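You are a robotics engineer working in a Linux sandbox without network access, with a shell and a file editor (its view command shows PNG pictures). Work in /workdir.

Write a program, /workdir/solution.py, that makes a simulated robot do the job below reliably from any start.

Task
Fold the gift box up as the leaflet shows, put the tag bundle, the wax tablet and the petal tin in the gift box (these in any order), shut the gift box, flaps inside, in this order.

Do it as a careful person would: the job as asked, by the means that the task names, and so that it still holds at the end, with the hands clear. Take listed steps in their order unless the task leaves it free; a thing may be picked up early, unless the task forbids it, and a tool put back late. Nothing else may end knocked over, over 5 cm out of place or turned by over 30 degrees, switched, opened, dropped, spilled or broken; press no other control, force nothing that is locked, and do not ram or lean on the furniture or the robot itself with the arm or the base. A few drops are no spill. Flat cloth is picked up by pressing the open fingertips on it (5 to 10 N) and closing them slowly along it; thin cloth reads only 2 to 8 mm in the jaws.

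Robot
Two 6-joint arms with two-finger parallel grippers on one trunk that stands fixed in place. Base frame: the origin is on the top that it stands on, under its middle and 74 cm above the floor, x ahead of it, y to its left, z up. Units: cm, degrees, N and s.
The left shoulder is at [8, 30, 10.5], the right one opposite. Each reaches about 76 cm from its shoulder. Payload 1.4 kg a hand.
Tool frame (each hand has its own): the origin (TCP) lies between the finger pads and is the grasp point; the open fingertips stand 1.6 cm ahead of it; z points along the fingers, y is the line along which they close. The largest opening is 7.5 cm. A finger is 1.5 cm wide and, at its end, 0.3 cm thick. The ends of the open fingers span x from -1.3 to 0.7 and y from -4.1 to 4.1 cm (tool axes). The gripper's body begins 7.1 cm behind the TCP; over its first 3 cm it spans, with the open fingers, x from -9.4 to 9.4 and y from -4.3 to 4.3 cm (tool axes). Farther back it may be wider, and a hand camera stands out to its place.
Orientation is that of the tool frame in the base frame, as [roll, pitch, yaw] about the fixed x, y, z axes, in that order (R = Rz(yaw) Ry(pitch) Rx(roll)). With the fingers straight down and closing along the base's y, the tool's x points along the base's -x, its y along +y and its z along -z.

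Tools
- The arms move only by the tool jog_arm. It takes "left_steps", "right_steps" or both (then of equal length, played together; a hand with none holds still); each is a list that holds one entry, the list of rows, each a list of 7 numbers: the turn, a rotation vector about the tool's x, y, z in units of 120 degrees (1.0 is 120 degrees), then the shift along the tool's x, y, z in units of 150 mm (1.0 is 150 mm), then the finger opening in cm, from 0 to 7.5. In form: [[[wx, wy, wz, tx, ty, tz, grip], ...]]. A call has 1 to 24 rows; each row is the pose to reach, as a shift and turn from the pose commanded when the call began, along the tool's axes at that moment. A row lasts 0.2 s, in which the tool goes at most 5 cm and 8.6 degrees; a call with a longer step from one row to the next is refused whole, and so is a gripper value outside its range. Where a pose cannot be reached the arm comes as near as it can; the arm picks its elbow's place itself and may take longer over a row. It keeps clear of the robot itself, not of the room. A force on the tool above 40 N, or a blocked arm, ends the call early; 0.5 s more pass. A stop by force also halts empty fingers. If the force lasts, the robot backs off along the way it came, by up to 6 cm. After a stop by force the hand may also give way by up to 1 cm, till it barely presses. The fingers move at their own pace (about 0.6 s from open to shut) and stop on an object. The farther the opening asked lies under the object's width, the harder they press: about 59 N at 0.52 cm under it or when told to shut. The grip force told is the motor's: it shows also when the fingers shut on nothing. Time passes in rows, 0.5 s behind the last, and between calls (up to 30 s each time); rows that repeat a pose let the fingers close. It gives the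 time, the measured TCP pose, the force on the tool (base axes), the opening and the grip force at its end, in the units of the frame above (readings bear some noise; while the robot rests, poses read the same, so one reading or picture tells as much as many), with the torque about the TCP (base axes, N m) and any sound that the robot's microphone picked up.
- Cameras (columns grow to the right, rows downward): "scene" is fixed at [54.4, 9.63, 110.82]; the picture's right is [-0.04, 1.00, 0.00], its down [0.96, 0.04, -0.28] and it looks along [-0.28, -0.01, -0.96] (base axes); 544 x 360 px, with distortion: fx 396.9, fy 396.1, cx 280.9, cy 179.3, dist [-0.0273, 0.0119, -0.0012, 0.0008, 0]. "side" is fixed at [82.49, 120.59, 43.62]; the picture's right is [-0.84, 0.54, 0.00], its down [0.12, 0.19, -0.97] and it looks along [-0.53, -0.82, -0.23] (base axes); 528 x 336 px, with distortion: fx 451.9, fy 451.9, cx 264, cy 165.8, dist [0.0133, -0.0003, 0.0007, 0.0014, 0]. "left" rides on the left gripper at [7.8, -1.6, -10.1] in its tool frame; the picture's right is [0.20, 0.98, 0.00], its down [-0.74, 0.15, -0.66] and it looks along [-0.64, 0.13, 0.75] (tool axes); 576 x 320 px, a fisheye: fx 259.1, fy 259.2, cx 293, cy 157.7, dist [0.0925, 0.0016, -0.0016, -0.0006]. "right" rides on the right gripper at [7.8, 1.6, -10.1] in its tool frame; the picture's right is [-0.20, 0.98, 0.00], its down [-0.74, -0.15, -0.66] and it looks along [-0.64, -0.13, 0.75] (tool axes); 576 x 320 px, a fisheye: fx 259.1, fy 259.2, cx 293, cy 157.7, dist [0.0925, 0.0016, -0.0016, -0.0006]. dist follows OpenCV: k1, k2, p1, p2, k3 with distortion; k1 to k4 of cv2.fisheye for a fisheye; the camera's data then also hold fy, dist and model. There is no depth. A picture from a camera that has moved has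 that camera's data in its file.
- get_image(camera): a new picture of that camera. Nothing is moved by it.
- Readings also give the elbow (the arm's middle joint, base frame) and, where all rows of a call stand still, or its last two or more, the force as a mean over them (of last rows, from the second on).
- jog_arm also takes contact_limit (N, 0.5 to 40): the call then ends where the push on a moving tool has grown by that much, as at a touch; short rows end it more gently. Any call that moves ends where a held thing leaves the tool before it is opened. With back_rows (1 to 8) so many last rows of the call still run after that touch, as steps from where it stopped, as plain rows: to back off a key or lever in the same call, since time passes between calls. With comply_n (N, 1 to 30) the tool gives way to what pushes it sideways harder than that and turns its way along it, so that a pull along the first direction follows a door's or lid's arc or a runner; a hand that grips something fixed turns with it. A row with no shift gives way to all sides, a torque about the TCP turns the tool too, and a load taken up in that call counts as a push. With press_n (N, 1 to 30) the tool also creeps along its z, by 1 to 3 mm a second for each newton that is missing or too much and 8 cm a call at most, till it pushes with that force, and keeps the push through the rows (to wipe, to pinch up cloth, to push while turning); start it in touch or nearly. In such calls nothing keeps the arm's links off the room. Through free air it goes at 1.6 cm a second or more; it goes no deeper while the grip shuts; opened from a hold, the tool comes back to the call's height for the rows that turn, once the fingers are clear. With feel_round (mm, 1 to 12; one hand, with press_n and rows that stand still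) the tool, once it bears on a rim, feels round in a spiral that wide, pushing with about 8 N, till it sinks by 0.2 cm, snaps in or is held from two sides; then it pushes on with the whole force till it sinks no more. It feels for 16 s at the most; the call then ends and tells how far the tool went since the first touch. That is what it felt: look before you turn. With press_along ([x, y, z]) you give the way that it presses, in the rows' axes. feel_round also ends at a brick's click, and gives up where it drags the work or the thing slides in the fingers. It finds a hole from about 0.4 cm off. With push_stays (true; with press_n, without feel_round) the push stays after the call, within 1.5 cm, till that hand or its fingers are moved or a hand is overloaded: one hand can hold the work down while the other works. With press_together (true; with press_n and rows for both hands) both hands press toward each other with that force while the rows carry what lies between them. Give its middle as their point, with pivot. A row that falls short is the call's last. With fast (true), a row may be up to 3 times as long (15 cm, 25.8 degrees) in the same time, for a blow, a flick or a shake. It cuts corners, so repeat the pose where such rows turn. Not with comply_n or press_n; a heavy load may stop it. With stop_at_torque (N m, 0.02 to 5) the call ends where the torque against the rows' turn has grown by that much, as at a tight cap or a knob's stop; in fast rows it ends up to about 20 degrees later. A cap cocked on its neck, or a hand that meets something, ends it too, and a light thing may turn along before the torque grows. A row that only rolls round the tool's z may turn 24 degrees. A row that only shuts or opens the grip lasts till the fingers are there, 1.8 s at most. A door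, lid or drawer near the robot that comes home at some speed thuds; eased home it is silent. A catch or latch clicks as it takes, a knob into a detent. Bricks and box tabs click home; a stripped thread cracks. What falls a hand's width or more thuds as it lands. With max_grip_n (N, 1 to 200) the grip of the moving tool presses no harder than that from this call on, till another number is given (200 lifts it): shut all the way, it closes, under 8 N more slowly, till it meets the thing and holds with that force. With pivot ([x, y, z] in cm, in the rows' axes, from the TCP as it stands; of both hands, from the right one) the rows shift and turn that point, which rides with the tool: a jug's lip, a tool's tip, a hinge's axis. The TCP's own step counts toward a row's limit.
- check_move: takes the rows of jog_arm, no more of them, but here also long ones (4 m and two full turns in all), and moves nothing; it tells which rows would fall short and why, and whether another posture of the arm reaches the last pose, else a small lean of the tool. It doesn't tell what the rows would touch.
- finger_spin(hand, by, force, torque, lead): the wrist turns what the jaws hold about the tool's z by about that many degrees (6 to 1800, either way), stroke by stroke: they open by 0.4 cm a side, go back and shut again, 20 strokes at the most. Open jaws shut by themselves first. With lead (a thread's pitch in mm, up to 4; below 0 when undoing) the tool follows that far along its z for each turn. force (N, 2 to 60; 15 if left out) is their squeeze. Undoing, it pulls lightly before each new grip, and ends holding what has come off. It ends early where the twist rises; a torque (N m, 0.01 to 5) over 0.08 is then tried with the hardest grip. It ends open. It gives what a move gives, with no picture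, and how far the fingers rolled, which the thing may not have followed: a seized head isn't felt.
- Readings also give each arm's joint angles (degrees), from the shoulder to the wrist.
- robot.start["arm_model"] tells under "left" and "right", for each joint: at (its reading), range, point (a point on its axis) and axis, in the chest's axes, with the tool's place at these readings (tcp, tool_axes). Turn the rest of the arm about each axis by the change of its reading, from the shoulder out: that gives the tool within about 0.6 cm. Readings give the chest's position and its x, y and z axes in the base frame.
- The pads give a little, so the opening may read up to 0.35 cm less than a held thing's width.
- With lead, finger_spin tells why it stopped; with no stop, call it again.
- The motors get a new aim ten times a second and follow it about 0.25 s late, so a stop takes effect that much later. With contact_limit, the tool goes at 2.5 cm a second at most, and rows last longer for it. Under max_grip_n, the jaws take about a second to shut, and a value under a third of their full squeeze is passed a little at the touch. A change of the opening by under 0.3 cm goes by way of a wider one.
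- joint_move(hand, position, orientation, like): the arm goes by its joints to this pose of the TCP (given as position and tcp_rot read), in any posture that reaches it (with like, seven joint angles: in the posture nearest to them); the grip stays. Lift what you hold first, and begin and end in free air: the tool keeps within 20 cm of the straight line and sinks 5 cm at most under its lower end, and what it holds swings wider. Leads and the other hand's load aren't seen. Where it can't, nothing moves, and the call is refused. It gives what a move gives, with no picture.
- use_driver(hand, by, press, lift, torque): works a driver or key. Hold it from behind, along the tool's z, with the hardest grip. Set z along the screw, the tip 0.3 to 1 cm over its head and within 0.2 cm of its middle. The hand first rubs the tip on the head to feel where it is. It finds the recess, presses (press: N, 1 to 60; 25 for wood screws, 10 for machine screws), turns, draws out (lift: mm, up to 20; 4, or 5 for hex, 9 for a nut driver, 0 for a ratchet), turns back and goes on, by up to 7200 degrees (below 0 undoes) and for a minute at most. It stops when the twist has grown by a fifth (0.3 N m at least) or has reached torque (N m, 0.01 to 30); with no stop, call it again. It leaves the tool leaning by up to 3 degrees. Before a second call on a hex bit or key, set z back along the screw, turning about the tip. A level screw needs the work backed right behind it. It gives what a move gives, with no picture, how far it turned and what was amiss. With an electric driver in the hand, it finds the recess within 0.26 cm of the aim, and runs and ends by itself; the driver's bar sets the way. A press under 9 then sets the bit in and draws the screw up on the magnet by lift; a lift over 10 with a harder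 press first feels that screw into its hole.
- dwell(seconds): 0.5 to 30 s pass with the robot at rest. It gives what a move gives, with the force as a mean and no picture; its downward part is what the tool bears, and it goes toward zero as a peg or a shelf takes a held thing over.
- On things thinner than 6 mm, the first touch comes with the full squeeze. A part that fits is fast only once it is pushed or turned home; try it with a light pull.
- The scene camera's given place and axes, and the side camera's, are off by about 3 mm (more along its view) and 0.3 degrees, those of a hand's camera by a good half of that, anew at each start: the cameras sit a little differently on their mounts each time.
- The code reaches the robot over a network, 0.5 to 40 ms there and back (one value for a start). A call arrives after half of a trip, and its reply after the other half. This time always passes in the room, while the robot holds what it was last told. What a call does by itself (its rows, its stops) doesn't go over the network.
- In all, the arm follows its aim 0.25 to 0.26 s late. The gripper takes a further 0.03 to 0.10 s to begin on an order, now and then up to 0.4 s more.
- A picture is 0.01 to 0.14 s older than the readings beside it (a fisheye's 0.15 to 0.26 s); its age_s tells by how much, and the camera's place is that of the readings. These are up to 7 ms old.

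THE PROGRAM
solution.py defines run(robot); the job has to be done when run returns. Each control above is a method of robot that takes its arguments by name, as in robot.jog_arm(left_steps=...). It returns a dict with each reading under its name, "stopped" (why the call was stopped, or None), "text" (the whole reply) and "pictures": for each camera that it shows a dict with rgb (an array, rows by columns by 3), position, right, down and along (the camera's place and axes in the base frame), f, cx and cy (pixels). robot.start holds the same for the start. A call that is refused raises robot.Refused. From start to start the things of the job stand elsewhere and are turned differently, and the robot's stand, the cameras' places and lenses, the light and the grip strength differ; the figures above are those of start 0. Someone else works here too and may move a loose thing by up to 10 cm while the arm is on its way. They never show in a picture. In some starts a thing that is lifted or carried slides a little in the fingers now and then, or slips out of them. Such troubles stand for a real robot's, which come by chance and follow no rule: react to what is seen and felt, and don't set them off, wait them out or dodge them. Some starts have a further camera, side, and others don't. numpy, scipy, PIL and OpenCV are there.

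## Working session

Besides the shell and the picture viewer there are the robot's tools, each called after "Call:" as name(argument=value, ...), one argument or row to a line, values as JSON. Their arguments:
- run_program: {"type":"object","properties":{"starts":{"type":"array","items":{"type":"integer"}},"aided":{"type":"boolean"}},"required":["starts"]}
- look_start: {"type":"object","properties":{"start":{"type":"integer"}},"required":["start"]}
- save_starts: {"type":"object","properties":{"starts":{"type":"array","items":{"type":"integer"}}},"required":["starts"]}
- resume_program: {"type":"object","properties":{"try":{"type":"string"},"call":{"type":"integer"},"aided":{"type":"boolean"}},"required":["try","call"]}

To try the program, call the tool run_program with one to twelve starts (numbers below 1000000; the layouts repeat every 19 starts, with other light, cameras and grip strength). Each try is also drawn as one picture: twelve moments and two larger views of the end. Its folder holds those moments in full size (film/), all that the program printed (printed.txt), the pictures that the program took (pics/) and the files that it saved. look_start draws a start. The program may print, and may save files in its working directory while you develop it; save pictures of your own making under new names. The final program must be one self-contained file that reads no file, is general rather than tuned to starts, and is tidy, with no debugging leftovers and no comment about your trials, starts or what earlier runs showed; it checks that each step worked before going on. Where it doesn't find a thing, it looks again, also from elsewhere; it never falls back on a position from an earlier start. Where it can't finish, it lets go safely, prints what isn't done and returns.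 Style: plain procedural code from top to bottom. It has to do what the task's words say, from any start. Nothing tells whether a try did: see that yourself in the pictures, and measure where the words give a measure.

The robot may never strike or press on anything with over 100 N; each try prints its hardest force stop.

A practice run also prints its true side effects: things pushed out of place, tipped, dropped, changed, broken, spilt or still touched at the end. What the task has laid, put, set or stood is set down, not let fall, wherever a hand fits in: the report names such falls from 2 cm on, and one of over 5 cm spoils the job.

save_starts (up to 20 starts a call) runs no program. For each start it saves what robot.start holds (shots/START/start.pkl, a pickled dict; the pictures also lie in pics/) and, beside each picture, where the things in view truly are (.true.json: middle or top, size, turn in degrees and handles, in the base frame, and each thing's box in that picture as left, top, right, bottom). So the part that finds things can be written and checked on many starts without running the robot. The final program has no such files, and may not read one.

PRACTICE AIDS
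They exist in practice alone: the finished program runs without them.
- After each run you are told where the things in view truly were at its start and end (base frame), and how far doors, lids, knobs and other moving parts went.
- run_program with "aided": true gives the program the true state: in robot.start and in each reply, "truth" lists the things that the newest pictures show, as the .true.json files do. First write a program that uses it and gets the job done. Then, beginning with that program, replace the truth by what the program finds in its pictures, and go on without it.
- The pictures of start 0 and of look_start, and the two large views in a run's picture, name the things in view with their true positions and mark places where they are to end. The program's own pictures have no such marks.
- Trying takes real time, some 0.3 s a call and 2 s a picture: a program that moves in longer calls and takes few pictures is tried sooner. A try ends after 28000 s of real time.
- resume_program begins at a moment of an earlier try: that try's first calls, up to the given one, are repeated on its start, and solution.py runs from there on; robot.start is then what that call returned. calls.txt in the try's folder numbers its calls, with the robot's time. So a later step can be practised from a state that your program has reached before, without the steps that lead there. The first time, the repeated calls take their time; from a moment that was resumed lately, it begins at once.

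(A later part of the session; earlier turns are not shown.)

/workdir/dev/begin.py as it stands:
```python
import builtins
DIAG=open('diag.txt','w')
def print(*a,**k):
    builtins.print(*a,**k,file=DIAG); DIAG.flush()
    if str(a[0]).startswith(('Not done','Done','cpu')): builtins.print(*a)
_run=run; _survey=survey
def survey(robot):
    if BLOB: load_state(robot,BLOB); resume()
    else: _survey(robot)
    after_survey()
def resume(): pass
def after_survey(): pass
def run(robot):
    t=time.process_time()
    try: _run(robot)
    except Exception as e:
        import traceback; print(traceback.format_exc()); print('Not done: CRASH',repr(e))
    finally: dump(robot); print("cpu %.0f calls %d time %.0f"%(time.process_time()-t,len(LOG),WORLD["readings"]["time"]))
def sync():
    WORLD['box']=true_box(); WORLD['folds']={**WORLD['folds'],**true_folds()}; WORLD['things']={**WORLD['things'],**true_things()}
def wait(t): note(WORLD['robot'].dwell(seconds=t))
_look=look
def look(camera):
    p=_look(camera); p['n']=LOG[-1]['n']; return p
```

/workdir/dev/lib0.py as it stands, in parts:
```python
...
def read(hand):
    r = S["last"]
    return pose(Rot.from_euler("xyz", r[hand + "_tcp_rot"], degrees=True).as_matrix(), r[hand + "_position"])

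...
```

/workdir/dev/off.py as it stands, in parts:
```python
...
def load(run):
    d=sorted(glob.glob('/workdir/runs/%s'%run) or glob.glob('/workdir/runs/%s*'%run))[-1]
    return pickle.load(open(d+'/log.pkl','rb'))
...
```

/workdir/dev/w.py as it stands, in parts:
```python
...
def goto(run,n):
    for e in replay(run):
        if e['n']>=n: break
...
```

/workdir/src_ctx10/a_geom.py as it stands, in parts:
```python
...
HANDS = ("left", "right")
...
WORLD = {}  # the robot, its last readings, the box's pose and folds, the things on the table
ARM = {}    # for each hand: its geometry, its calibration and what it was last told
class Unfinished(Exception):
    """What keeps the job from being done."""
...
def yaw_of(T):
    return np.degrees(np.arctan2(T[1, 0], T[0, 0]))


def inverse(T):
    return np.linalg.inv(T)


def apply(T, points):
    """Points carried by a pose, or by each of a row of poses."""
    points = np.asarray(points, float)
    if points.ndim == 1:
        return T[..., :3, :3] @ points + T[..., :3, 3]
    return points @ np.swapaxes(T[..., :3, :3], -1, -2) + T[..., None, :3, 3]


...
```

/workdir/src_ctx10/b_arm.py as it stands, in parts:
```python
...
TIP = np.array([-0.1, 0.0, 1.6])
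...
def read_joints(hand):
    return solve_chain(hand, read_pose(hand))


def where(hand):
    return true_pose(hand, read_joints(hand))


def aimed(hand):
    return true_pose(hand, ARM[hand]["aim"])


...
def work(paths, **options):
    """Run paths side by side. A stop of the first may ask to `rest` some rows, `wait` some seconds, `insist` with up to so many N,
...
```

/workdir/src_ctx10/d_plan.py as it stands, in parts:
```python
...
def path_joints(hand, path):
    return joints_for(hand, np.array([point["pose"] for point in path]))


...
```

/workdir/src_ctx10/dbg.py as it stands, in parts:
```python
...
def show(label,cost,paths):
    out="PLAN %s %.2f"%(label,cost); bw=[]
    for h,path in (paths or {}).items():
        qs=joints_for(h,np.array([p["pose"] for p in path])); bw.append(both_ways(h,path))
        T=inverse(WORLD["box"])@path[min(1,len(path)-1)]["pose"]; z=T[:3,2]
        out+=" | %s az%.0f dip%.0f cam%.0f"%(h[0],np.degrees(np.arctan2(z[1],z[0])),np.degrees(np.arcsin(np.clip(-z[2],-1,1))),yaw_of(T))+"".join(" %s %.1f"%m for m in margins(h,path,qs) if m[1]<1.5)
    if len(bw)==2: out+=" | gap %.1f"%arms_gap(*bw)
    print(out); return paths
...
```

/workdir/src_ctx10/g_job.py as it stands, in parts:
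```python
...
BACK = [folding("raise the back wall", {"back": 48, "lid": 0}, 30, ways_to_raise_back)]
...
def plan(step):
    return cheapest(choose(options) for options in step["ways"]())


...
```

```bash
cd /workdir; cat dev/sum.sh dev/mk.sh; V=1 W=220 dev/sum.sh 052_start21 | tail -40
```

```text
#!/bin/bash
# sum.sh RUNGLOB : compact log; V=1 adds the looks, V=2 all
P="after |FAILED|Not done|Done|short|stopped|leant|Traceback|Error|^cpu|  reach|UNSEEN|left the|heard"
[ "$V" = 1 ] && P="$P| see |share|rehearse|resync"; [ "$V" = 2 ] && P="."
for r in "$@"; do for d in /workdir/runs/${r}*; do echo "== ${d##*/}"; grep -E "$P" $d/diag.txt | awk -v a=${A:-0} -v b=${B:-99999} '{if (match($0,/\[[0-9]+\] /)) n=substr($0,RSTART+1,RLENGTH-3)+0; if(n>=a&&n<=b)print}' | sed -E '/ see /!s/(FE|BE|S)[+-]=(8[0-9]|9[0-9]) ?//g; s/ FW=(8[7-9]|9[01]) WT=[78][0-9] IW=(9|10)[0-9]//; s/move the box within reach/move/; s/after //; s/ the / /g; s/([ (-])0\.([0-9])/\1.\2/g; s/  +/ /g' | cut -c1-${W:-140}; done; done
#!/bin/bash
# mk.sh experiment [run call]  -> solution.py (dev build); run+call embed the program state for resume_program
cd /workdir
cat src/[a-m]_*.py src/dbg.py dev/begin.py dev/$1.py > solution.py
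if [ -n "$2" ]; then python3 - $2 $3 >> solution.py <<'PY'
import pickle,sys,glob,base64
L=pickle.load(open(sorted(glob.glob('runs/%s'%sys.argv[1]) or glob.glob('runs/%s*'%sys.argv[1]))[-1]+'/log.pkl','rb'))['log']
e=[e for e in L if e['n']==int(sys.argv[2])][0]
print("BLOB='%s'"%base64.b64encode(pickle.dumps({k:e[k] for k in ('arm','world','n')})).decode())
PY
else echo "BLOB=None" >> solution.py; fi
python3 -m py_compile solution.py
[228] see .97 sll(.3 .1 .5) slr(.1 -.1 .3) ERR box(.16 -.06 -.4)
[244] see FW,WT .96 FW=52 WT=3 sll(.4 .0 .7) slr(-.1 -.1 -.3) ERR box(.16 -.05 -.4)
[244] raise front wall: box(-.2 .0 .4) FW=52 WT=1 IW=1
[249] see .91 sll(.2 .0 .2) slr(.1 .1 .1) ERR box(.13 -.09 -.1)
[268] see WT,IW .91 WT=48 IW=1 sll(.3 .1 .5) slr(-.0 -.1 -.2) ERR box(.24 -.21 .0)
[268] crease front wall's top: box(-.2 .2 -.0) FW=52 WT=49 IW=2
[273] see .92 slr(-.0 .1 .3) sll(.2 .2 -.1) ERR box(-.00 -.05 .3)
 [281] stopped in row 1 (right hand): held thing left tool; commanded pose is now measured one
 [288] stopped in row 4 (right hand): held thing left tool; commanded pose is now measured one
 [293] stopped in row 2 (right hand): held thing left tool; commanded pose is now measured one
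 [299] stopped in row 2 (right hand): held thing left tool; commanded pose is now measured one
 [304] stopped in row 2 (right hand): held thing left tool; commanded pose is now measured one
[320] see FW,WT,IW .93 FW=46 WT=67 IW=58 slr(.3 .0 .5) sll(.0 .5 -.3) ERR box(.23 .04 .0) IW 58/65 WT 67/41 FW 46/53
[320] lock inner wall: box(-.2 -.0 -.0) FW=53 WT=41 IW=65
 resync left [ .84 -.24 .81 1.22 1.46 -.63]
 share .77
 share .77
 share .77
[326] see .76 sll(.2 .2 .1) slr(.0 .0 .2) ERR box(.12 -.09 .3) IW 58/65 WT 67/41
[333] see .88 slr(.1 -.2 .2) sll(.2 .1 .2) ERR box(.24 -.13 .0) IW 58/65 WT 67/41
 [350] stopped in row 2 (right hand): held thing left tool; commanded pose is now measured one
[375] see FW,WT,IW .91 FW=53 WT=48 IW=60 slr(.2 .0 .3) sll(.2 .4 -.4) ERR box(.25 -.05 .1) WT 48/41
[375] lock inner wall: box(-.3 .0 -.1) FW=53 WT=41 IW=65
 resync left [ 1.04 -.31 .67 1.18 1.94 -.85]
 share .78
 share .78
 share .78
[381] see .78 sll(.1 .0 .1) slr(.1 .0 .2) ERR box(.13 -.14 .2) IW 60/65 WT 47/41
 [398] stopped in row 2 (left hand): held thing left tool; commanded pose is now measured one
 [413] stopped in row 4 (left hand): held thing left tool; commanded pose is now measured one
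 resync right [ .22 -.02 .37 1.74 1.21 -.59]
[425] see FW,WT,IW .90 FW=54 WT=39 IW=59 sll(.3 .1 .4) slr(-.1 -.2 -.5) ERR box(.24 -.08 .2) IW 59/69 WT 39/29
[425] lock inner wall: box(-.2 .1 -.2) FW=52 WT=29 IW=69
[430] see .86 slr(-.2 .1 .0) sll(.2 .2 -.0) ERR box(.09 -.01 .3) IW 59/69 WT 39/29
[437] see .87 sll(.1 -.2 .3) slr(.1 -.1 .3) ERR box(.13 .04 -.3) IW 59/69 WT 40/29 FE+ 79/84 wax(-1.5 .1 89)
 FAILED
[458] see FW,WT,IW .92 FW=55 WT=28 IW=70 sll(.2 .0 .4) slr(.1 -.2 -.2) ERR box(.12 -.12 -.4)
[458] lock inner wall: box(-.1 .1 .4) FW=53 WT=29 IW=69
Not done: could not lock inner wall.
cpu 375 calls 458 time 1201
```

```bash
cd /workdir; V=1 W=220 dev/sum.sh 052_start31 | tail -50
```

```text
[214] see .95 sll(-.1 -.1 .0) slr(.1 -.0 .0) ERR box(.02 -.21 .0) WT 8/1
 [226] stopped in row 2 (right hand): force on tool passed its limit at 40 N (the readings are from stop); commanded pose is now measured one
 FAILED
[237] see WT,IW .95 WT=41 IW=13 moved(-.6 -.3 -.7) sll(-.1 -.2 .4) slr(.2 -.1 .3) ERR box(.02 -.22 -.1) IW 13/1 WT 41/49
[237] crease front wall's top: box(-.0 .2 .1) BE-=69 FW=49 WT=49 IW=1
 resync right [ .69 1.18 .53 -2.4 .94 .27]
[243] see .94 sll(-.1 -.2 .2) slr(.2 -.1 .2) ERR box(.02 -.33 -.5) IW 13/1 WT 41/49
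 [258] heard: click, click
[267] see FW,WT,IW .97 sll(-.1 -.1 .3) slr(-.1 -.3 .0) ERR box(.01 -.14 .1)
[267] lock inner wall: box(-.0 .1 -.1) BE-=69
[270] see .98 sll(-.2 -.0 .0) ERR box(-.00 -.17 .1)
 [273] stopped in row 23 (left hand): force on tool passed its limit at 40 N (the readings are from stop); commanded pose is now measured one
 FAILED
 resync left [ .34 .45 .54 -2.43 1.25 .4 ]
 share .14
 share .83
[282] see BW,LID .83 BW=-1 LID=20 moved(-8.8 .8 9.8) sll(-.1 .0 -.4) ERR box(-.02 -.25 .0) WT 78/52 IW 101/64 FE+ 90/84 FW 89/53
[282] raise back wall: box(.0 .3 -.0) tilt1 BE-=74 FW=53 WT=52 IW=64 LID=16 W-=1
 share .75
 share .68
 share .68
[286] see .75 slr(-.0 -.1 -.1) ERR box(-.00 -.23 .0) IW 101/64 WT 78/52 FW 89/53 FE+ 90/84
 FAILED
 share .72
 share .70
 share .66
[295] see BW,LID .72 BW=-3 LID=21 moved(.7 -.1 .5) slr(-.1 -.3 -.5) ERR box(-.12 -.12 -.2) WT 78/52 IW 101/64 FE+ 90/84 FW 89/53
[295] raise back wall: box(.1 .1 .2) tilt1 BE-=74 FW=53 WT=52 IW=64 LID=17 W-=1
 share .72
 share .73
 share .73
[298] see .73 slr(-.1 -.3 -.3) ERR box(-.11 -.14 -.3) IW 101/64 WT 78/52 FW 89/53 FE+ 90/84
 FAILED
 share .74
 share .70
 share .70
[306] see BW,LID .75 BW=-2 LID=27 moved(.6 .1 .0) slr(-.1 -.4 -.4) ERR box(-.21 -.16 .1) WT 78/52 IW 101/64 FE+ 90/84 FW 89/53 LID 27/20
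[306] raise back wall: box(.2 .2 -.1) BE-=74 FW=53 WT=52 IW=64 LID=20 W-=1
 share .77
 share .66
 share .66
[310] see .77 slr(-.1 .0 .1) ERR box(-.18 -.09 .1) IW 101/64 WT 78/52 FW 89/53 FE+ 90/84 LID 26/20
 FAILED
 share .38
 share .61
 share .62
[319] see BW,LID .95 BW=13 LID=7 moved(-3.1 -2.2 -1.6) slr(.1 -.2 -.0) ERR box(.45 -.20 -.3) BE- 68/74 IW 96/51 WT 57/44 FE- 90/84 LID 7/22 FLAP 7/0
[319] raise back wall: box(-.5 .2 .3) BE-=74 FW=34 WT=44 IW=51 LID=22 W-=1
Not done: could not raise back wall.
cpu 371 calls 319 time 966
```

```bash
cd /workdir; V=2 A=214 B=283 W=260 dev/sum.sh 052_start31; cat src/dbg.py
```

```text
== 052_start31
[214] see .95 sll(-.1 -.1 .0) slr(.1 -.0 .0) ERR box(.02 -.21 .0) WT 8/1
[216] 3: box(-.1 .2 .1) FW=84 WT=3 IW=3 | l tip(5.7 4.4 6.9) d(-.9 -.4 .4) F(4 -1 2) w1.97
[217] 4: box(-.1 .2 .2) FW=90 WT=1 IW=-1 | l tip(5.9 4.4 6.8) d(-.7 -.4 .3) F(2 0 7) w0.21
[218] 5: box(-.1 .2 .2) WT=9 IW=7 | l tip(5.1 4.4 6.7) d(-.9 -.4 .3) F(4 -2 8) w0.21
[219] 6: box(-.1 .2 .2) WT=20 IW=13 | l tip(4.4 4.4 6.4) d(-.9 -.4 .2) F(2 -2 9) w0.21
[220] 7: box(-.1 .2 .1) WT=39 | l tip(3.7 4.3 5.7) d(-1.0 -.5 -.1) F(1 4 11) w0.21
[221] 8: box(-.1 .2 .1) FW=82 WT=51 | l tip(4.4 4.4 5.6) d(-.7 -.5 -.0) F(-1 5 11) w0.21
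[222] 9: box(-.1 .2 .1) FW=71 WT=68 IW=11 | l tip(5.2 4.4 5.4) d(-.4 -.4 -.1) F(-0 -1 8) w0.21
[223] 10: box(-.1 .2 .1) FW=61 WT=81 | l tip(5.8 4.3 5.1) d(-.3 -.5 -.1) F(-2 -5 7) w0.21
[225] 13: box(-.1 .3 .8) tilt1 FW=49 WT=53 IW=2 | l tip(8.5 4.5 5.8) d(.2 -.1 .0) F(-4 5 1) w0.21
 [226] stopped in row 2 (right hand): force on tool passed its limit at 40 N (the readings are from stop); commanded pose is now measured one
[226] 14: box(-.1 .3 .8) WT=50 IW=1 | l tip(8.3 4.6 5.6) d(.0 .0 .0) F(-0 -0 -0) w1.99
 FAILED
[237] see WT,IW .95 WT=41 IW=13 moved(-.6 -.3 -.7) sll(-.1 -.2 .4) slr(.2 -.1 .3) ERR box(.02 -.22 -.1) IW 13/1 WT 41/49
[237] crease front wall's top: box(-.0 .2 .1) BE-=69 FW=49 WT=49 IW=1
PLAN lock inner wall 2.29 | l az-90 dip66 cam90 palm .4 fingers 1.4 | r az16 dip50 cam-112 | gap 1.8
 resync right [ .69 1.18 .53 -2.4 .94 .27]
[243] see .94 sll(-.1 -.2 .2) slr(.2 -.1 .2) ERR box(.02 -.33 -.5) IW 13/1 WT 41/49
[245] 4: box(-.0 .3 .5) FW=82 WT=59 | l tip(6.8 1.5 6.8) d(-.3 -.2 .1) F(5 -4 2) w5.02
[246] 5: box(-.0 .3 .5) FE+=102 FE-=101 FW=91 WT=65 IW=7 | l tip(5.5 1.5 5.9) d(-.3 -.1 .2) F(5 -4 3) w5.04
[247] 6: box(-.0 .3 .5) FE+=100 WT=80 IW=11 | l tip(5.3 1.6 4.8) d(.2 -.1 -.1) F(3 -1 6) w5.04
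[248] 7: box(-.0 .3 .5) WT=99 IW=15 | l tip(5.2 1.7 3.5) d(.1 .0 -.3) F(2 -1 9) w4.63
[249] 8: box(-.0 .3 .5) IW=30 | l tip(4.6 1.9 2.4) d(-.3 .3 -.4) F(1 -2 7) w3.71
[250] 9: box(-.0 .3 .5) WT=98 IW=48 | l tip(5.0 2.3 1.4) d(-.1 .7 -.4) F(-0 -1 7) w3.11
[251] 10: box(-.0 .3 .5) FW=90 IW=59 | l tip(5.2 2.5 1.1) d(-.1 .8 -.3) F(-4 3 4) w2.43
[252] 11: box(-.0 .3 .5) WT=80 IW=84 | l tip(5.3 2.3 1.2) d(-.3 .6 .1) F(-1 6 2) w1.84
[253] 12: box(-.0 .3 .6) WT=70 IW=110 | l tip(6.0 2.4 1.2) d(.0 .7 .0) F(-6 7 -0) w0.84
[254] 13: box(-.0 .3 .6) | l tip(5.7 2.3 1.3) d(.2 .6 .1) F(1 5 3) w0.84
[255] 14: box(-.0 .3 .6) | l tip(6.0 2.4 1.2) d(-.3 .7 .0) F(-8 8 0) w0.84
[256] 15: box(.0 .3 .4) IW=108 | l tip(5.7 1.7 1.3) d(-.2 -.0 .1) F(1 3 2) w0.98
[257] 16: box(.0 .3 .4) | l tip(5.7 1.9 .9) d(-.1 .2 .2) F(1 -0 17) w1.02
 [258] heard: click, click
[258] 17: box(.0 .3 .4) WT=82 IW=98 | l tip(5.8 2.2 .1) d(-.2 .5 -.4) F(-2 -0 19) w0.93
[259] 18: box(.1 .3 .3) | l tip(5.8 1.7 .6) d(-.1 .0 -.0) F(2 -1 -1) w0.93
[260] 37: box(.1 .3 .3) IW=97 | l tip(6.1 1.6 1.4) d(.2 -.1 .1) F(-1 1 -4) w3.05
[261] 38: box(.1 .3 .3) | l tip(6.0 1.4 9.2) d(.1 -.3 .2) F(-0 0 -3) w3.05
[267] see FW,WT,IW .97 sll(-.1 -.1 .3) slr(-.1 -.3 .0) ERR box(.01 -.14 .1)
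[267] lock inner wall: box(-.0 .1 -.1) BE-=69
PLAN raise back wall 1.61 | l az-90 dip45 cam90 joints .5 itself 1.1 | r az-27 dip75 cam141 | gap 22.2
[270] see .98 sll(-.2 -.0 .0) ERR box(-.00 -.17 .1)
[271] 2: box(.0 .2 -.1) | l tip(5.9 -.2 2.3) d(.0 -.1 -.0) F(-0 -0 3) w2.20
[272] 3: box(.0 .2 -.1) IW=98 | l tip(5.9 -.3 2.3) d(.1 -.1 -.0) F(-4 5 0) w0.91
 [273] stopped in row 23 (left hand): force on tool passed its limit at 40 N (the readings are from stop); commanded pose is now measured one
[273] 8: box(-8.7 -.9 .4) tilt73 BE-=72 BW=15 LID=57 | l tip(-.4 -.2 17.0) d(.0 .0 .0) F(-3 2 8) w1.47
 FAILED
 resync left [ .34 .45 .54 -2.43 1.25 .4 ]
 share .14
 share .83
[282] see BW,LID .83 BW=-1 LID=20 moved(-8.8 .8 9.8) sll(-.1 .0 -.4) ERR box(-.02 -.25 .0) WT 78/52 IW 101/64 FE+ 90/84 FW 89/53
[282] raise back wall: box(.0 .3 -.0) tilt1 BE-=74 FW=53 WT=52 IW=64 LID=16 W-=1
PLAN raise back wall 2.33 | r az90 dip75 cam-90 joints 1.0 | l az-45 dip73 cam130 joints 1.4 | gap 7.5
 share .75
 share .68
 share .68

import pickle, time, os
np.set_printoptions(precision=2, suppress=True, linewidth=170)
LOG=[]; TRUTH={}; OBS=[]
def note(reply):
    WORLD["readings"].update(reply)
    WORLD["clicks"] = WORLD.get("clicks",0) + str(reply.get("heard")).count("click")
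    if reply.get("truth"): TRUTH.update({x["name"]:x for x in reply["truth"]})
    LOG.append({"n":len(LOG)+1+WORLD.get("n0",0),"r":reply,"arm":{h:dict(ARM[h]) for h in ARM},"world":{k:(dict(v) if isinstance(v,dict) else v) for k,v in WORLD.items() if k not in("robot","readings")}})
    extra=[l for l in reply["text"].split("\n") if not l.startswith(("time","left_","right_","chest","left joints","right joints","stops so far","hardest press","taken","every row"))]
    if extra: print("   [%d]"%LOG[-1]["n"],"; ".join(extra).replace("out of reach, approached as far as the arm can","short")[:200])
    return reply
SHORT = {"right front ear": "FE+", "left front ear": "FE-", "right back ear": "BE+", "left back ear": "BE-", "right side": "S+", "left side": "S-", "front wall": "FW", "wall top": "WT", "inner wall": "IW", "back wall": "BW", "lid": "LID", "lid flap": "FLAP", "right lid wing": "W+", "left lid wing": "W-"}
PIV={'back wall':(-6.25,0),'front wall':(6.25,0),'left side':(0,-9.15),'right side':(0,9.15)}
def true_box(truth=None):
    t={x['name']:x for x in (truth or WORLD["readings"].get("truth",[]))}; a=[];b=[]
    for n,p in PIV.items():
        if 'gift box '+n in t: a.append(complex(*p)); b.append(complex(*t['gift box '+n]['pivot'][:2]))
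    if len(a)<2:
        if 'gift box' in t: return on_table(*t['gift box']['centre'][:2],t['gift box']['yaw']-90)
        return WORLD["box"]
    a=np.array(a);b=np.array(b); r=np.sum((b-b.mean())*np.conj(a-a.mean())); r/=abs(r); c=b.mean()-r*a.mean()
    return on_table(c.real,c.imag,np.degrees(np.angle(r)))
TOLD={}
def tell(label,*hands,full=False):
    t={x["name"]:x for x in WORLD["readings"].get("truth",[])}
    B=true_box(); D=inverse(WORLD["box"])@B
    out="[%d] %s:"%(len(LOG)+WORLD.get("n0",0),label)
    if max(abs(D[0,3]),abs(D[1,3]),abs(yaw_of(D))/6)>0.12: out+=" box(%.1f %.1f %.1f)"%(D[0,3],D[1,3],yaw_of(D))
    if "gift box" in t and t["gift box"]["tilt"]: out+=" tilt%g"%t["gift box"]["tilt"]
    for n,s in SHORT.items():
        if "gift box "+n in t:
            a=t["gift box "+n]["now"]
            if abs(a-(0 if full else TOLD.get(s,0)))>0.9: out+=" %s=%.0f"%(s,a); TOLD[s]=a
    for h in hands:
        f=lambda v:"(%s)"%" ".join("%.1f"%x for x in v)
        p=apply(inverse(B)@where(h),TIP)
        out+=" | %s tip%s d%s F%s"%(h[0],f(p),f(p-apply(inverse(B)@aimed(h),TIP)),"(%.0f %.0f %.0f)"%tuple(B[:3,:3].T@WORLD["readings"][h+"_wrist_force"]))
        if 0.05<WORLD["readings"][h+"_width"]<7.3: out+=" w%.2f"%WORLD["readings"][h+"_width"]
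    print(out)
def save_state(name):
    pickle.dump({"arm":ARM,"world":{k:v for k,v in WORLD.items() if k not in("robot","readings")},"n":len(LOG)+WORLD.get("n0",0)},open("state_%s.pkl"%name,"wb"))
    print("STATE",name,"at call",len(LOG)+WORLD.get("n0",0))
def load_state(robot,blob):
    import base64
    d=pickle.loads(base64.b64decode(blob))
    ARM.update({h:{"failed":[],"slack":np.zeros(6),**a} for h,a in d["arm"].items()}); WORLD.update(d["world"]); WORLD.update(robot=robot,readings=dict(robot.start),n0=d["n"])
def dump(robot):
    pickle.dump({"log":LOG,"obs":OBS,"start":robot.start},open("log.pkl","wb"))
def chk(label,hand,Ts,grip,other=None,ogrip=0):
    q=joints_for(hand,np.reshape(Ts,(-1,4,4))); o=OTHER[hand]
    oq=ARM[o]['aim'] if other is None else joints_for(o,other)
    b=arm_balls(hand,q,grip)
    print("%s: room %.0f self %.1f other %.1f/%.1f table %.1f"%(label,room(hand,q).min(),self_gap(hand,q,grip),gap(b,arm_balls(o,oq,ogrip)),gap(arm_balls(hand,q,grip,False),arm_balls(o,oq,ogrip,False)),(b[:,4:HAND,2]-b[:,4:HAND,3]).min()),q[room(hand,q).argmin()].round(0))
TRUE_NAME={"right front ear":("front ear",1),"left front ear":("front ear",-1),"right back ear":("back ear",1),"left back ear":("back ear",-1),"right side":("side",1),"left side":("side",-1),"front wall":"front","wall top":"top","inner wall":"inner","back wall":"back","lid":"lid","lid flap":"flap","right lid wing":("wing",1),"left lid wing":("wing",-1)}
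def true_folds():
    return {TRUE_NAME[x["name"][9:]]:x["now"] for x in WORLD["readings"].get("truth",[]) if x["name"][9:] in TRUE_NAME}
def show(label,cost,paths):
    out="PLAN %s %.2f"%(label,cost); bw=[]
    for h,path in (paths or {}).items():
        qs=joints_for(h,np.array([p["pose"] for p in path])); bw.append(both_ways(h,path))
        T=inverse(WORLD["box"])@path[min(1,len(path)-1)]["pose"]; z=T[:3,2]
        out+=" | %s az%.0f dip%.0f cam%.0f"%(h[0],np.degrees(np.arctan2(z[1],z[0])),np.degrees(np.arcsin(np.clip(-z[2],-1,1))),yaw_of(T))+"".join(" %s %.1f"%m for m in margins(h,path,qs) if m[1]<1.5)
    if len(bw)==2: out+=" | gap %.1f"%arms_gap(*bw)
    print(out); return paths
def why(l,h,opts,n=2):
    R=[]
    for c,p in opts:
        qs=joints_for(h,np.array([x['pose'] for x in p])); m=dict(margins(h,p,qs)); R.append((sum(strain(v) for v in m.values())-min(m['joints'],0),c,m,qs))
    for t,c,m,qs in sorted(R,key=lambda r:r[0])[:n]:
        print('WHY',l,h[0],'%.1f c=%.2f'%(t,c),' '.join('%s %.1f'%kv for kv in m.items() if kv[1]<1),qs[0].astype(int),qs[room(h,qs).argmin()].astype(int))
NAME={v:SHORT[k] for k,v in TRUE_NAME.items()}
def true_things():
    return {n:shifted(t['foot_top_z'][0]*UP)@on_table(*t['centre'][:2],t['yaw']+90) for n,t in TRUTH.items() if n in THINGS}
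def checked(pictures,loose,expected,before,seen):
    OBS.append({'pics':[p['n'] for p in pictures],'loose':loose,'before':before,'world':{k:expected[k] for k in ('box','folds','things')}})
    out="[%d] see %s%s %.2f"%(pictures[-1]['n'],"" if seen else "UNSEEN ",",".join(NAME.get(k,k[:3]) for k in loose),outline_share(pictures))
    out+="".join(" %s=%.0f"%(NAME[k],WORLD['folds'][k]) for k in loose if k in FOLDS)
    D=inverse(expected['box'])@WORLD['box']
    if np.hypot(*D[:2,3])>0.5 or abs(yaw_of(D))>2: out+=" moved(%.1f %.1f %.1f)"%(D[0,3],D[1,3],yaw_of(D))
    for p in pictures:
        if p['camera'] in HANDS and len(pictures)<4:
            out+=" sl%s(%.1f %.1f %.1f)"%(p['camera'][0],*(WORLD['box'][:3,:3].T@(np.radians(p['slack'])@levers(p['camera'],p['joints']))))
    if TRUTH:
        D=inverse(true_box())@WORLD['box']; out+=" ERR box(%.2f %.2f %.1f)"%(D[0,3],D[1,3],yaw_of(D))
        out+="".join(" %s %.0f/%.0f"%(NAME[k],WORLD['folds'][k],v) for k,v in true_folds().items() if abs(v-WORLD['folds'][k])>5)
        for n,T in true_things().items():
            if n in WORLD['things']:
                D=inverse(T)@WORLD['things'][n]
                if n in loose or np.hypot(*D[:2,3])>0.7: out+=" %s(%.1f %.1f %.0f)"%(n[:3],D[0,3],D[1,3],yaw_of(D))
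    print(out)
```

```bash
cd /workdir; V=2 A=268 B=320 W=260 dev/sum.sh 052_start21
```

```text
== 052_start21
[268] see WT,IW .91 WT=48 IW=1 sll(.3 .1 .5) slr(-.0 -.1 -.2) ERR box(.24 -.21 .0)
[268] crease front wall's top: box(-.2 .2 -.0) FW=52 WT=49 IW=2
PLAN lock inner wall 2.12 | r az90 dip66 cam-90 palm .3 fingers 1.3 | l az-12 dip50 cam86 | gap 2.6
[273] see .92 slr(-.0 .1 .3) sll(.2 .2 -.1) ERR box(-.00 -.05 .3)
[275] 4: FW=85 WT=57 LID=-0 | r tip(7.2 .1 6.4) d(-.1 .1 -.3) F(8 4 1) w4.98
[276] 5: FE+=101 FE-=101 FW=92 WT=63 IW=5 | r tip(6.1 .1 5.8) d(.3 .1 -.0) F(9 2 4) w4.96
[277] 6: IW=12 | r tip(6.0 -.0 5.5) d(.9 .0 .6) F(9 2 9) w4.96
[278] 7: WT=97 IW=15 | r tip(3.9 -.2 2.3) d(-1.1 -.2 -1.5) F(1 0 6) w4.70
[279] 8: FW=82 WT=49 IW=86 | r tip(5.0 -.3 2.1) d(.2 -.3 -.7) F(3 2 7) w3.80
[280] 9: FW=84 WT=18 IW=118 | r tip(5.1 -.3 2.1) d(-.0 -.3 .2) F(2 3 11) w3.36
 [281] stopped in row 1 (right hand): held thing left tool; commanded pose is now measured one
[282] 10: FW=88 WT=59 IW=100 | r tip(5.2 -.2 1.1) d(-.1 -.2 -.3) F(2 3 2) w2.48
[283] 11: FW=90 WT=61 IW=110 | r tip(5.5 -.2 .9) d(.0 -.2 -.2) F(-0 -1 -2) w1.52
[284] 12: WT=64 IW=116 | r tip(6.0 -.4 .9) d(.1 -.4 -.3) F(-6 -4 -0) w0.84
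[285] 13: | r tip(5.8 -.2 1.0) d(.3 -.2 -.2) F(2 -1 -1) w0.84
[286] 14: | r tip(6.0 -.4 .9) d(-.3 -.4 -.3) F(-7 -5 0) w0.84
[287] 15: WT=66 IW=114 | r tip(5.8 -.2 1.0) d(-.0 -.2 -.2) F(0 -2 0) w0.90
 [288] stopped in row 4 (right hand): held thing left tool; commanded pose is now measured one
[289] 16: WT=69 IW=111 | r tip(5.7 -.5 .3) d(-.1 -.5 -.4) F(2 -0 13) w0.91
[290] 17: | r tip(5.9 -.7 .2) d(-.1 -.7 -.3) F(-4 -4 19) w0.90
[291] 18: | r tip(5.8 -.3 .5) d(-.0 -.3 -.1) F(7 2 2) w0.91
[292] 19: FW=86 WT=54 IW=83 | r tip(4.6 -.0 .6) d(-.0 .0 -.5) F(8 5 0) w3.64
 [293] stopped in row 2 (right hand): held thing left tool; commanded pose is now measured one
[294] 20: FW=89 WT=63 IW=107 | r tip(5.7 -.2 .8) d(.2 -.2 -.3) F(-3 -2 -2) w1.60
[295] 21: FW=90 WT=67 IW=113 | r tip(6.0 -.2 .8) d(.2 -.2 -.4) F(-6 -5 -1) w0.82
[296] 22: | r tip(5.8 -.1 .8) d(.4 -.1 -.4) F(8 4 1) w0.82
[297] 23: | r tip(6.0 -.2 .8) d(-.2 -.2 -.4) F(-8 -5 -2) w0.82
[298] 24: WT=70 IW=110 | r tip(5.9 -.1 .8) d(.1 -.0 -.4) F(4 3 -1) w0.90
 [299] stopped in row 2 (right hand): held thing left tool; commanded pose is now measured one
[300] 25: box(.2 .1 -.1) | r tip(5.9 -.4 .3) d(.1 -.3 -.4) F(2 2 14) w0.92
[301] 26: box(.2 .1 -.1) | r tip(5.9 -.4 .2) d(-.1 -.4 -.3) F(-3 -4 18) w0.92
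[302] 27: box(.2 .1 -.1) | r tip(5.8 -.1 .5) d(.1 -.1 -.1) F(6 3 2) w0.91
[303] 28: box(.2 .1 -.2) FW=86 WT=54 IW=83 | r tip(4.6 .0 .6) d(.1 .1 -.5) F(8 4 -1) w3.65
 [304] stopped in row 2 (right hand): held thing left tool; commanded pose is now measured one
[305] 29: box(.2 .1 -.4) FW=89 WT=61 IW=107 | r tip(5.6 -.2 .7) d(.2 -.1 -.4) F(-5 -3 -4) w1.78
[306] 30: box(.2 .1 -.4) FW=90 WT=65 IW=115 | r tip(6.0 -.2 .8) d(.3 -.1 -.4) F(-6 -5 -0) w0.84
[307] 31: box(.2 .1 -.4) | r tip(5.8 .0 .8) d(.5 .1 -.4) F(5 2 -1) w0.84
[308] 32: box(.2 .1 -.4) | r tip(6.0 -.1 .7) d(-.1 -.1 -.5) F(-7 -4 -0) w0.84
[309] 33: box(.2 .1 -.4) WT=68 IW=111 | r tip(5.8 .0 1.0) d(.1 .0 -.2) F(3 1 -0) w0.97
[310] 34: box(.2 .1 -.4) | r tip(5.7 -.2 .3) d(.0 -.2 -.4) F(2 -1 13) w0.94
[311] 35: box(.2 .1 -.4) WT=69 | r tip(5.9 -.5 .2) d(-.0 -.4 -.3) F(-3 -2 16) w0.94
[312] 36: box(.2 .1 -.4) | r tip(5.8 -.1 .5) d(.1 -.0 -.1) F(6 3 0) w0.94
[313] 37: box(.2 .1 -.4) FW=87 WT=60 IW=90 | r tip(5.0 -.1 .9) d(-.7 -.0 -.4) F(-1 0 -3) w2.97
[314] 38: box(.2 .1 -.4) FW=53 WT=41 IW=65 | r tip(6.2 -.2 8.8) d(.5 -.1 -.2) F(-1 -1 -3) w2.96
[320] see FW,WT,IW .93 FW=46 WT=67 IW=58 slr(.3 .0 .5) sll(.0 .5 -.3) ERR box(.23 .04 .0) IW 58/65 WT 67/41 FW 46/53
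[320] lock inner wall: box(-.2 -.0 -.0) FW=53 WT=41 IW=65
PLAN lock inner wall 2.01 | l az-90 dip54 cam90 fingers 1.0 | r az52 dip62 cam-176 fingers 1.3 | gap 2.2
 resync left [ .84 -.24 .81 1.22 1.46 -.63]
 share .77
 share .77
 share .77
```

```bash
cd /workdir; cat dev/off.py; cat dev/w.py; cat dev/begin.py dev/all.py; ls runs/052_start31/film | head -20; python3 - <<'E'
import pickle
L=pickle.load(open('/workdir/runs/052_start31/log.pkl','rb'))['log']
for e in L:
    if e['n'] in (272,273,274,275): print(e['n'],e['r']['text'][:900]); print([ (t['name'],t.get('centre'),t.get('tilt'),t.get('foot_top_z')) for t in e['r']['truth'] if t['name']=='gift box'], [(t['name'],t.get('pivot')) for t in e['r']['truth'] if t['name'] in('gift box back wall','gift box lid')])
E
```

```text
# offline helpers: exec the sources, load runs
import glob,pickle,json,os,sys
for f in ['a_geom','b_arm','c_see']+[os.path.basename(x)[:-3] for x in sorted(glob.glob('/workdir/src/[d-m]_*.py'))]+['dbg']:
    exec(compile(open('/workdir/src/%s.py'%f).read(),f,'exec'))
def load(run):
    d=sorted(glob.glob('/workdir/runs/%s'%run) or glob.glob('/workdir/runs/%s*'%run))[-1]
    return pickle.load(open(d+'/log.pkl','rb'))
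def replay(run):
    D=load(run); WORLD['readings']=dict(D['start'])
    for e in D['log']:
        WORLD['readings'].update(e['r']); ARM.update({h:{'slack':np.zeros(6),'failed':[],**a} for h,a in e['arm'].items()}); WORLD.update(e['world'])
        yield e
def tile(ims,cols,f='/workdir/v/a.png'):
    h=max(i.shape[0] for i in ims);w=max(i.shape[1] for i in ims)
    W=np.zeros((h*((len(ims)+cols-1)//cols),w*cols,3),np.uint8)
    for k,i in enumerate(ims): W[h*(k//cols):,w*(k%cols):][:i.shape[0],:i.shape[1]]=i
    cv2.imwrite(f,W[...,::-1])
# w.py RUN CALL 'step expr' : why a step has no plan in the state at that call
exec(open('/workdir/dev/off.py').read())
def goto(run,n):
    for e in replay(run):
        if e['n']>=n: break
def whystep(step):
    for o in step['ways']():
        o={h:list(v) for h,v in o.items()}
        for h in o: why(step['label'][:10],h,o[h])
        print('  ->',choose(o)[0])
if __name__=='__main__' and len(sys.argv)>3:
    goto(sys.argv[1],int(sys.argv[2])); print(WORLD['box'][:2,3],yaw_of(WORLD['box']),WORLD['bounds'],WORLD['open'],{k:v[:2,3] for k,v in WORLD['things'].items()},WORLD['table'][:2,3])
    whystep(eval(sys.argv[3]))
import builtins
DIAG=open('diag.txt','w')
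def print(*a,**k):
    builtins.print(*a,**k,file=DIAG); DIAG.flush()
    if str(a[0]).startswith(('Not done','Done','cpu')): builtins.print(*a)
_run=run; _survey=survey
def survey(robot):
    if BLOB: load_state(robot,BLOB); resume()
    else: _survey(robot)
    after_survey()
def resume(): pass
def after_survey(): pass
def run(robot):
    t=time.process_time()
    try: _run(robot)
    except Exception as e:
        import traceback; print(traceback.format_exc()); print('Not done: CRASH',repr(e))
    finally: dump(robot); print("cpu %.0f calls %d time %.0f"%(time.process_time()-t,len(LOG),WORLD["readings"]["time"]))
def sync():
    WORLD['box']=true_box(); WORLD['folds']={**WORLD['folds'],**true_folds()}; WORLD['things']={**WORLD['things'],**true_things()}
def wait(t): note(WORLD['robot'].dwell(seconds=t))
_look=look
def look(camera):
    p=_look(camera); p['n']=LOG[-1]['n']; return p
00_0s.png
01_53s.png
02_83s.png
03_156s.png
04_278s.png
05_379s.png
06_500s.png
07_652s.png
08_739s.png
09_842s.png
10_903s.png
11_966s.png
272 time: 822.4
left_position: [37.67, 11.94, 4.34]
left_tcp_rot: [-176.9, 47.9, 131.0]
left_wrist_force: [-5.9, 1.3, 0.1]
left_mean force: [-5.01, 0.16, 0.34]
left_wrist_torque: [-0.04, -0.08, 0.0]
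left_width: 0.91
left_finger_force: 29.0
left_joint angles: [21.6, -1.4, 0.0, 135.5, 2.5, 67.1, -19.5]
left_elbow: [7.13, 29.62, 36.79]
right_position: [40.99, -30.18, 18.46]
right_tcp_rot: [178.5, 19.9, 178.5]
right_wrist_force: [-4.5, 0.5, -2.4]
right_mean force: [-4.15, 0.24, -2.64]
right_wrist_torque: [-0.06, -0.04, 0.03]
right_width: 0.01
right_finger_force: 45.3
right_joint angles: [-1.0, 9.7, 0.0, 80.2, 70.1, 88.7, 0.4]
right_elbow: [12.48, -30.23, 36.56]
left joints allow a turn about the tool's z of: [100.0, -140.0]
right joints allow a turn about the tool's z of: [120.0, -120.0]
chest position: [0.0, -0.0, 10.5]
chest axes: [[1.0, 0.0, 0.0], [0.0, 1.0, 0.0], [0.0, 0.0, 1.0]]
stops so fa
[('gift box', [33.8, 7.9, 0.2], 0, [0.0, 0.3])] [('gift box back wall', [28.8, 4.2, 0.2]), ('gift box lid', [25.3, 1.7, 0.2])]
273 time: 828.2
left_position: [24.7, 2.33, 17.13]
left_tcp_rot: [85.9, 13.0, 76.4]
left_wrist_force: [-4.1, -0.2, 7.6]
left_wrist_torque: [0.28, 1.52, 0.26]
left_width: 1.47
left_finger_force: 58.3
left_joint angles: [86.9, 11.9, 0.0, 149.2, -85.6, 163.8, -91.0]
left_elbow: [6.26, 22.51, 36.31]
right_position: [41.04, -30.18, 18.49]
right_tcp_rot: [178.6, 20.0, 178.6]
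right_wrist_force: [-1.0, 0.6, 0.3]
right_wrist_torque: [-0.02, -0.03, 0.0]
right_width: 0.01
right_finger_force: 45.8
right_joint angles: [-0.9, 9.7, 0.0, 80.1, 70.2, 88.7, 0.4]
right_elbow: [12.48, -30.23, 36.56]
left joints allow a turn about the tool's z of: [30.0, -180.0]
right joints allow a turn about the tool's z of: [120.0, -120.0]
chest position: [0.0, -0.0, 10.5]
chest axes: [[1.0, 0.0, 0.0001], [0.0, 1.0, 0.0], [-0.0001, 0.0, 1.0]]
stops so far: 2, the hardest at 40 N
stopped in row 23 (left hand): the force on the
[('gift box', [27.4, 1.8, 10.3], 73, [3.7, 16.8])] [('gift box back wall', [26.1, 0.5, 4.3]), ('gift box lid', [24.3, -1.1, 0.7])]
274 time: 829.2
left_position: [24.62, 2.14, 17.34]
left_tcp_rot: [85.9, 13.2, 75.8]
left_wrist_force: [-2.8, -0.6, 7.7]
left_wrist_torque: [0.18, 0.83, 0.31]
left_width: 0.99
left_finger_force: 35.3
left_joint angles: [87.1, 11.2, 0.0, 149.1, -84.4, 163.4, -90.3]
left_elbow: [6.42, 22.68, 36.45]
right_position: [41.04, -30.18, 18.49]
right_tcp_rot: [178.6, 20.0, 178.6]
right_wrist_force: [0.4, -0.1, 0.4]
right_wrist_torque: [-0.04, 0.01, -0.04]
right_width: 0.01
right_finger_force: 45.5
right_joint angles: [-0.9, 9.7, 0.0, 80.1, 70.2, 88.7, 0.4]
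right_elbow: [12.48, -30.23, 36.56]
left joints allow a turn about the tool's z of: [30.0, -180.0]
right joints allow a turn about the tool's z of: [120.0, -120.0]
chest position: [0.0, -0.0, 10.5]
chest axes: [[1.0, 0.0, 0.0001], [0.0, 1.0, 0.0], [-0.0001, 0.0, 1.0]]
stops so far: 2, the hardest at 40 N
[('gift box', [28.4, 2.4, 10.8], 83, [4.0, 17.6])] [('gift box back wall', [28.1, 1.6, 4.6]), ('gift box lid', [26.6, 0.3, 0.7])]
275 time: 830.4
left_position: [24.78, 2.67, 15.91]
left_tcp_rot: [87.2, 11.0, 77.2]
left_wrist_force: [-0.3, 0.1, 3.2]
left_mean force: [-0.49, -0.17, 2.9]
left_wrist_torque: [0.02, -0.05, -0.05]
left_width: 2.99
left_finger_force: 0.1
left_joint angles: [86.7, 12.7, 0.0, 150.1, -83.1, 164.2, -88.9]
left_elbow: [6.2, 22.09, 36.12]
right_position: [41.04, -30.18, 18.49]
right_tcp_rot: [178.6, 20.0, 178.6]
right_wrist_force: [0.0, 0.9, 0.9]
right_mean force: [0.34, 0.11, 0.43]
right_wrist_torque: [-0.01, 0.0, -0.01]
right_width: 0.01
right_finger_force: 45.3
right_joint angles: [-1.0, 9.7, 0.0, 80.1, 70.2, 88.7, 0.4]
right_elbow: [12.48, -30.23, 36.56]
left joints allow a turn about the tool's z of: [20.0, -180.0]
right joints allow a turn about the tool's z of: [120.0, -120.0]
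chest position: [0.0, -0.0, 10.5]
chest axes: [[1.0, 0.0, 0.0], [0.0, 1.0, 0.0], [0.0, 0.0, 1.0]]
stops so far: 2, t
[('gift box', [26.1, 3.3, 0.3], 1, [0.0, 0.6])] [('gift box back wall', [21.8, -1.2, 0.2]), ('gift box lid', [18.8, -4.3, 0.2])]
```

```bash
cd /workdir; export OMP_NUM_THREADS=1; cat > /tmp/a.py <<'E'
exec(open('/workdir/dev/w.py').read().split("if __name__")[0])
goto('052_start31',270)
print(WORLD['box'][:2,3],yaw_of(WORLD['box']))
c,p=plan(BACK[0]); show('x',c,p)
h='left'
print(path_joints(h,p[h]).round(0))
print(ARM[h]['range'].T)
for s in p[h]: print(apply(inverse(WORLD['box'])@s['pose'],TIP), s['pose'][:3,3])
L=load('052_start31')['log']
print([e for e in L if e['n']==273][0]['r']['text'][850:])
print([e for e in L if e['n']==273][0]['arm']['left']['told'])
E
python3 /tmp/a.py
```

```text
[33.89  7.79] 36.344170405159545
PLAN x 0.61 | l az-90 dip45 cam90 joints 0.5 itself 1.1 | r az-27 dip75 cam141 | gap 22.2
[[ 21.  -7. 125.  19.  67. -20.]
 [ 21.  -1. 135.   3.  67. -20.]
 [ 21.  -1. 135.   3.  67. -20.]
 [ 30. -10. 138.   3.  81. -22.]
 [ 45. -16. 141.   2. 104. -25.]
 [ 61. -16. 143.  -4. 128. -30.]
 [ 78.  -5. 147. -23. 154. -44.]
 [ 87.  18. 151. -82. 167. -86.]
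 [ 78.  -5. 147. -23. 154. -44.]
 [ 61. -16. 143.  -4. 128. -30.]
 [ 45. -16. 141.   2. 104. -25.]
 [ 30. -10. 138.   3.  81. -22.]
 [ 21.  -1. 135.   3.  67. -20.]
 [ 21.  -1. 135.   3.  67. -20.]
 [ 21.  -7. 125.  19.  67. -20.]]
[[-148.  -70.    2.  -88.    2. -118.]
 [ 173.  118.  175.   88.  178.  118.]]
[ 5.9 -0.   8.3] [37.93 12.26  9.36]
[ 5.9 -0.   2.3] [37.93 12.26  3.36]
[ 5.9 -0.   2.3] [37.93 12.26  3.36]
[ 5.06 -0.    5.08] [37.06 11.61  6.11]
[ 2.99 -0.    8.33] [35.14 10.2   9.24]
[ 0.01 -0.   10.79] [32.53  8.28 11.47]
[-4.54 -0.   12.37] [28.71  5.47 12.7 ]
[-8.4 -0.  12.3] [25.56  3.15 12.3 ]
[-4.46  0.   12.37] [28.78  5.52 12.7 ]
[ 0.09  0.   10.79] [32.6   8.34 11.47]
[ 3.07 -0.    8.33] [35.21 10.25  9.24]
[5.15 0.   5.08] [37.12 11.66  6.11]
[ 5.9 -0.   2.3] [37.93 12.26  3.36]
[ 5.9 -0.   2.3] [37.93 12.26  3.36]
[ 5.9 -0.   8.3] [37.93 12.26  9.36]
 N
stopped in row 23 (left hand): the force on the tool passed its limit at 40 N (the readings are from after the stop); the commanded pose is now the measured one
[[ 0.15  0.02  0.99 24.37]
 [ 0.99 -0.   -0.15  4.67]
 [-0.    1.   -0.02 10.13]
 [ 0.    0.    0.    1.  ]]
```

```bash
cd /workdir; cat > dev/x31.py <<'E'
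def after_survey():
    for h in HANDS: ARM[h]['failed']=[]
    c,p=plan(BACK[0]); show('x',c,p)
    path=p['left']
    for s in path[2:8]: s.setdefault('rest',0)
    for k,s in enumerate(path[:8]):
        ok=work({'left':[s]}, max_grip_n=200)
        print(k,ok,read_joints('left'),ARM['left']['aim'],[(t['name'][9:],t.get('pivot')) for t in WORLD['readings']['truth'] if t['name'] in('gift box back wall','gift box lid')], where('left')[:3,3]-aimed('left')[:3,3], WORLD['readings']['left_wrist_torque'])
        if not ok: break
    raise Unfinished('exp')
E
dev/mk.sh x31 052_start31 270
```

```text
(no output)
```

Call:
resume_program(
  try="052_start31",
  call=270,
  aided=true,
)

```text
start 31: the program ran to its end; ended at 828 s after 8 calls; force stops 2, the hardest at 42 N; side effects: gift box front is still touched; gift box inner is still touched; picture: runs/053_start31/film.png
truly, at the start (base frame, cm): gift box middle [24.0, 2.7, 0.2], turned 124.0 degrees; tag bundle middle [46.6, -12.0, 0.8], turned -105.0 degrees; gift box inside top [23.8, 2.6, 0.3], turned 124.0 degrees; wax tablet middle [34.7, -14.6, 0.8], turned -45.0 degrees; petal tin middle [-0.7, 21.2, 0.9], turned 75.0 degrees; gift box right front ear middle [24.9, 16.9, 0.2], turned to -0.0 degrees (shut 90.0, open 0.0); gift box inner wall middle [35.1, 10.1, 0.2], turned to -0.0 degrees (shut 90.0, open 0.0); gift box wall top middle [33.1, 8.7, 0.2], turned to -0.0 degrees (shut 90.0, open 0.0); gift box front wall middle [31.0, 7.4, 0.2], turned to -0.0 degrees (shut 90.0, open 0.0); gift box left back ear middle [23.3, -11.3, 0.2], turned to 0.0 degrees (shut 90.0, open 0.0); gift box left side middle [30.2, -6.7, 0.2], turned to 0.0 degrees (shut 90.0, open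 0.0); gift box left front ear middle [37.4, -1.9, 0.2], turned to -0.0 degrees (shut 90.0, open 0.0); gift box left lid wing middle [15.8, -15.0, 0.2], turned to 0.0 degrees (shut 90.0, open 0.0); gift box right side middle [17.7, 12.1, 0.2], turned to 0.0 degrees (shut 90.0, open 0.0); gift box back wall middle [17.0, -1.9, 0.2], turned to -0.0 degrees (shut 90.0, open 0.0); gift box right back ear middle [10.8, 7.5, 0.2], turned to 0.0 degrees (shut 90.0, open 0.0)
truly, at the end (base frame, cm): gift box middle [27.5, 2.4, 10.3], turned 123.0 degrees; tag bundle middle [46.6, -12.0, 0.8], turned -105.0 degrees; gift box inside top [27.3, 2.3, 10.1], turned 123.0 degrees; wax tablet middle [34.7, -14.6, 0.8], turned -45.0 degrees; petal tin middle [-0.7, 21.2, 0.9], turned 75.0 degrees; gift box wall top middle [24.9, 1.0, 17.0], turned to 80.8 degrees (shut 90.0, open 0.0); gift box inner wall middle [26.6, 2.0, 16.2], turned to 99.8 degrees (shut 90.0, open 0.0); gift box front wall middle [26.8, 2.2, 16.8], turned to 90.6 degrees (shut 90.0, open 0.0); gift box right front ear middle [23.1, 7.5, 16.3], turned to 90.0 degrees (shut 90.0, open 0.0); gift box left front ear middle [30.3, -3.3, 16.8], turned to 90.0 degrees (shut 90.0, open 0.0); gift box right side middle [20.7, 8.9, 10.5], turned to 88.9 degrees (shut 90.0, open 0.0); gift box left side middle [30.8, -6.5, 11.1], turned to 88.4 degrees (shut 90.0, open 0.0); gift box right back ear middle [20.9, 5.9, 4.5], turned to 82.6 degrees (shut 90.0, open 0.0); gift box back wall middle [25.6, 0.8, 2.3], turned to 16.4 degrees (shut 90.0, open 0.0); gift box left back ear middle [28.4, -5.5, 4.6], turned to 73.6 degrees (shut 90.0, open 0.0); gift box lid middle [19.9, -3.0, 0.4], turned to 60.7 degrees (shut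 90.0, open 0.0)
truly, parts that move: gift box right front ear turns from 90 (shut) to 0 (open) degrees: -0 at the start, -9.1 to 139.7 on the way, 90 at the end; gift box inner wall turns from 90 (shut) to 0 (open) degrees: -0 at the start, -1 to 110.3 on the way, 99.8 at the end; gift box wall top turns from 90 (shut) to 0 (open) degrees: -0 at the start, -0 to 98.9 on the way, 80.8 at the end; gift box front wall turns from 90 (shut) to 0 (open) degrees: -0 at the start, -0.3 to 91.4 on the way, 90.6 at the end; gift box left back ear turns from 90 (shut) to 0 (open) degrees: 0 at the start, -26.6 to 129.2 on the way, 73.6 at the end; gift box left side turns from 90 (shut) to 0 (open) degrees: 0 at the start, 0 to 145.5 on the way, 88.4 at the end; gift box left front ear turns from 90 (shut) to 0 (open) degrees: -0 at the start, -26.7 to 141.4 on the way, 90 at the end; gift box left lid wing turns from 90 (shut) to 0 (open) degrees: 0 at the start, 0 to 0.4 on the way, 0.4 at the end
Not done: exp.
cpu 0 calls 8 time 828
```

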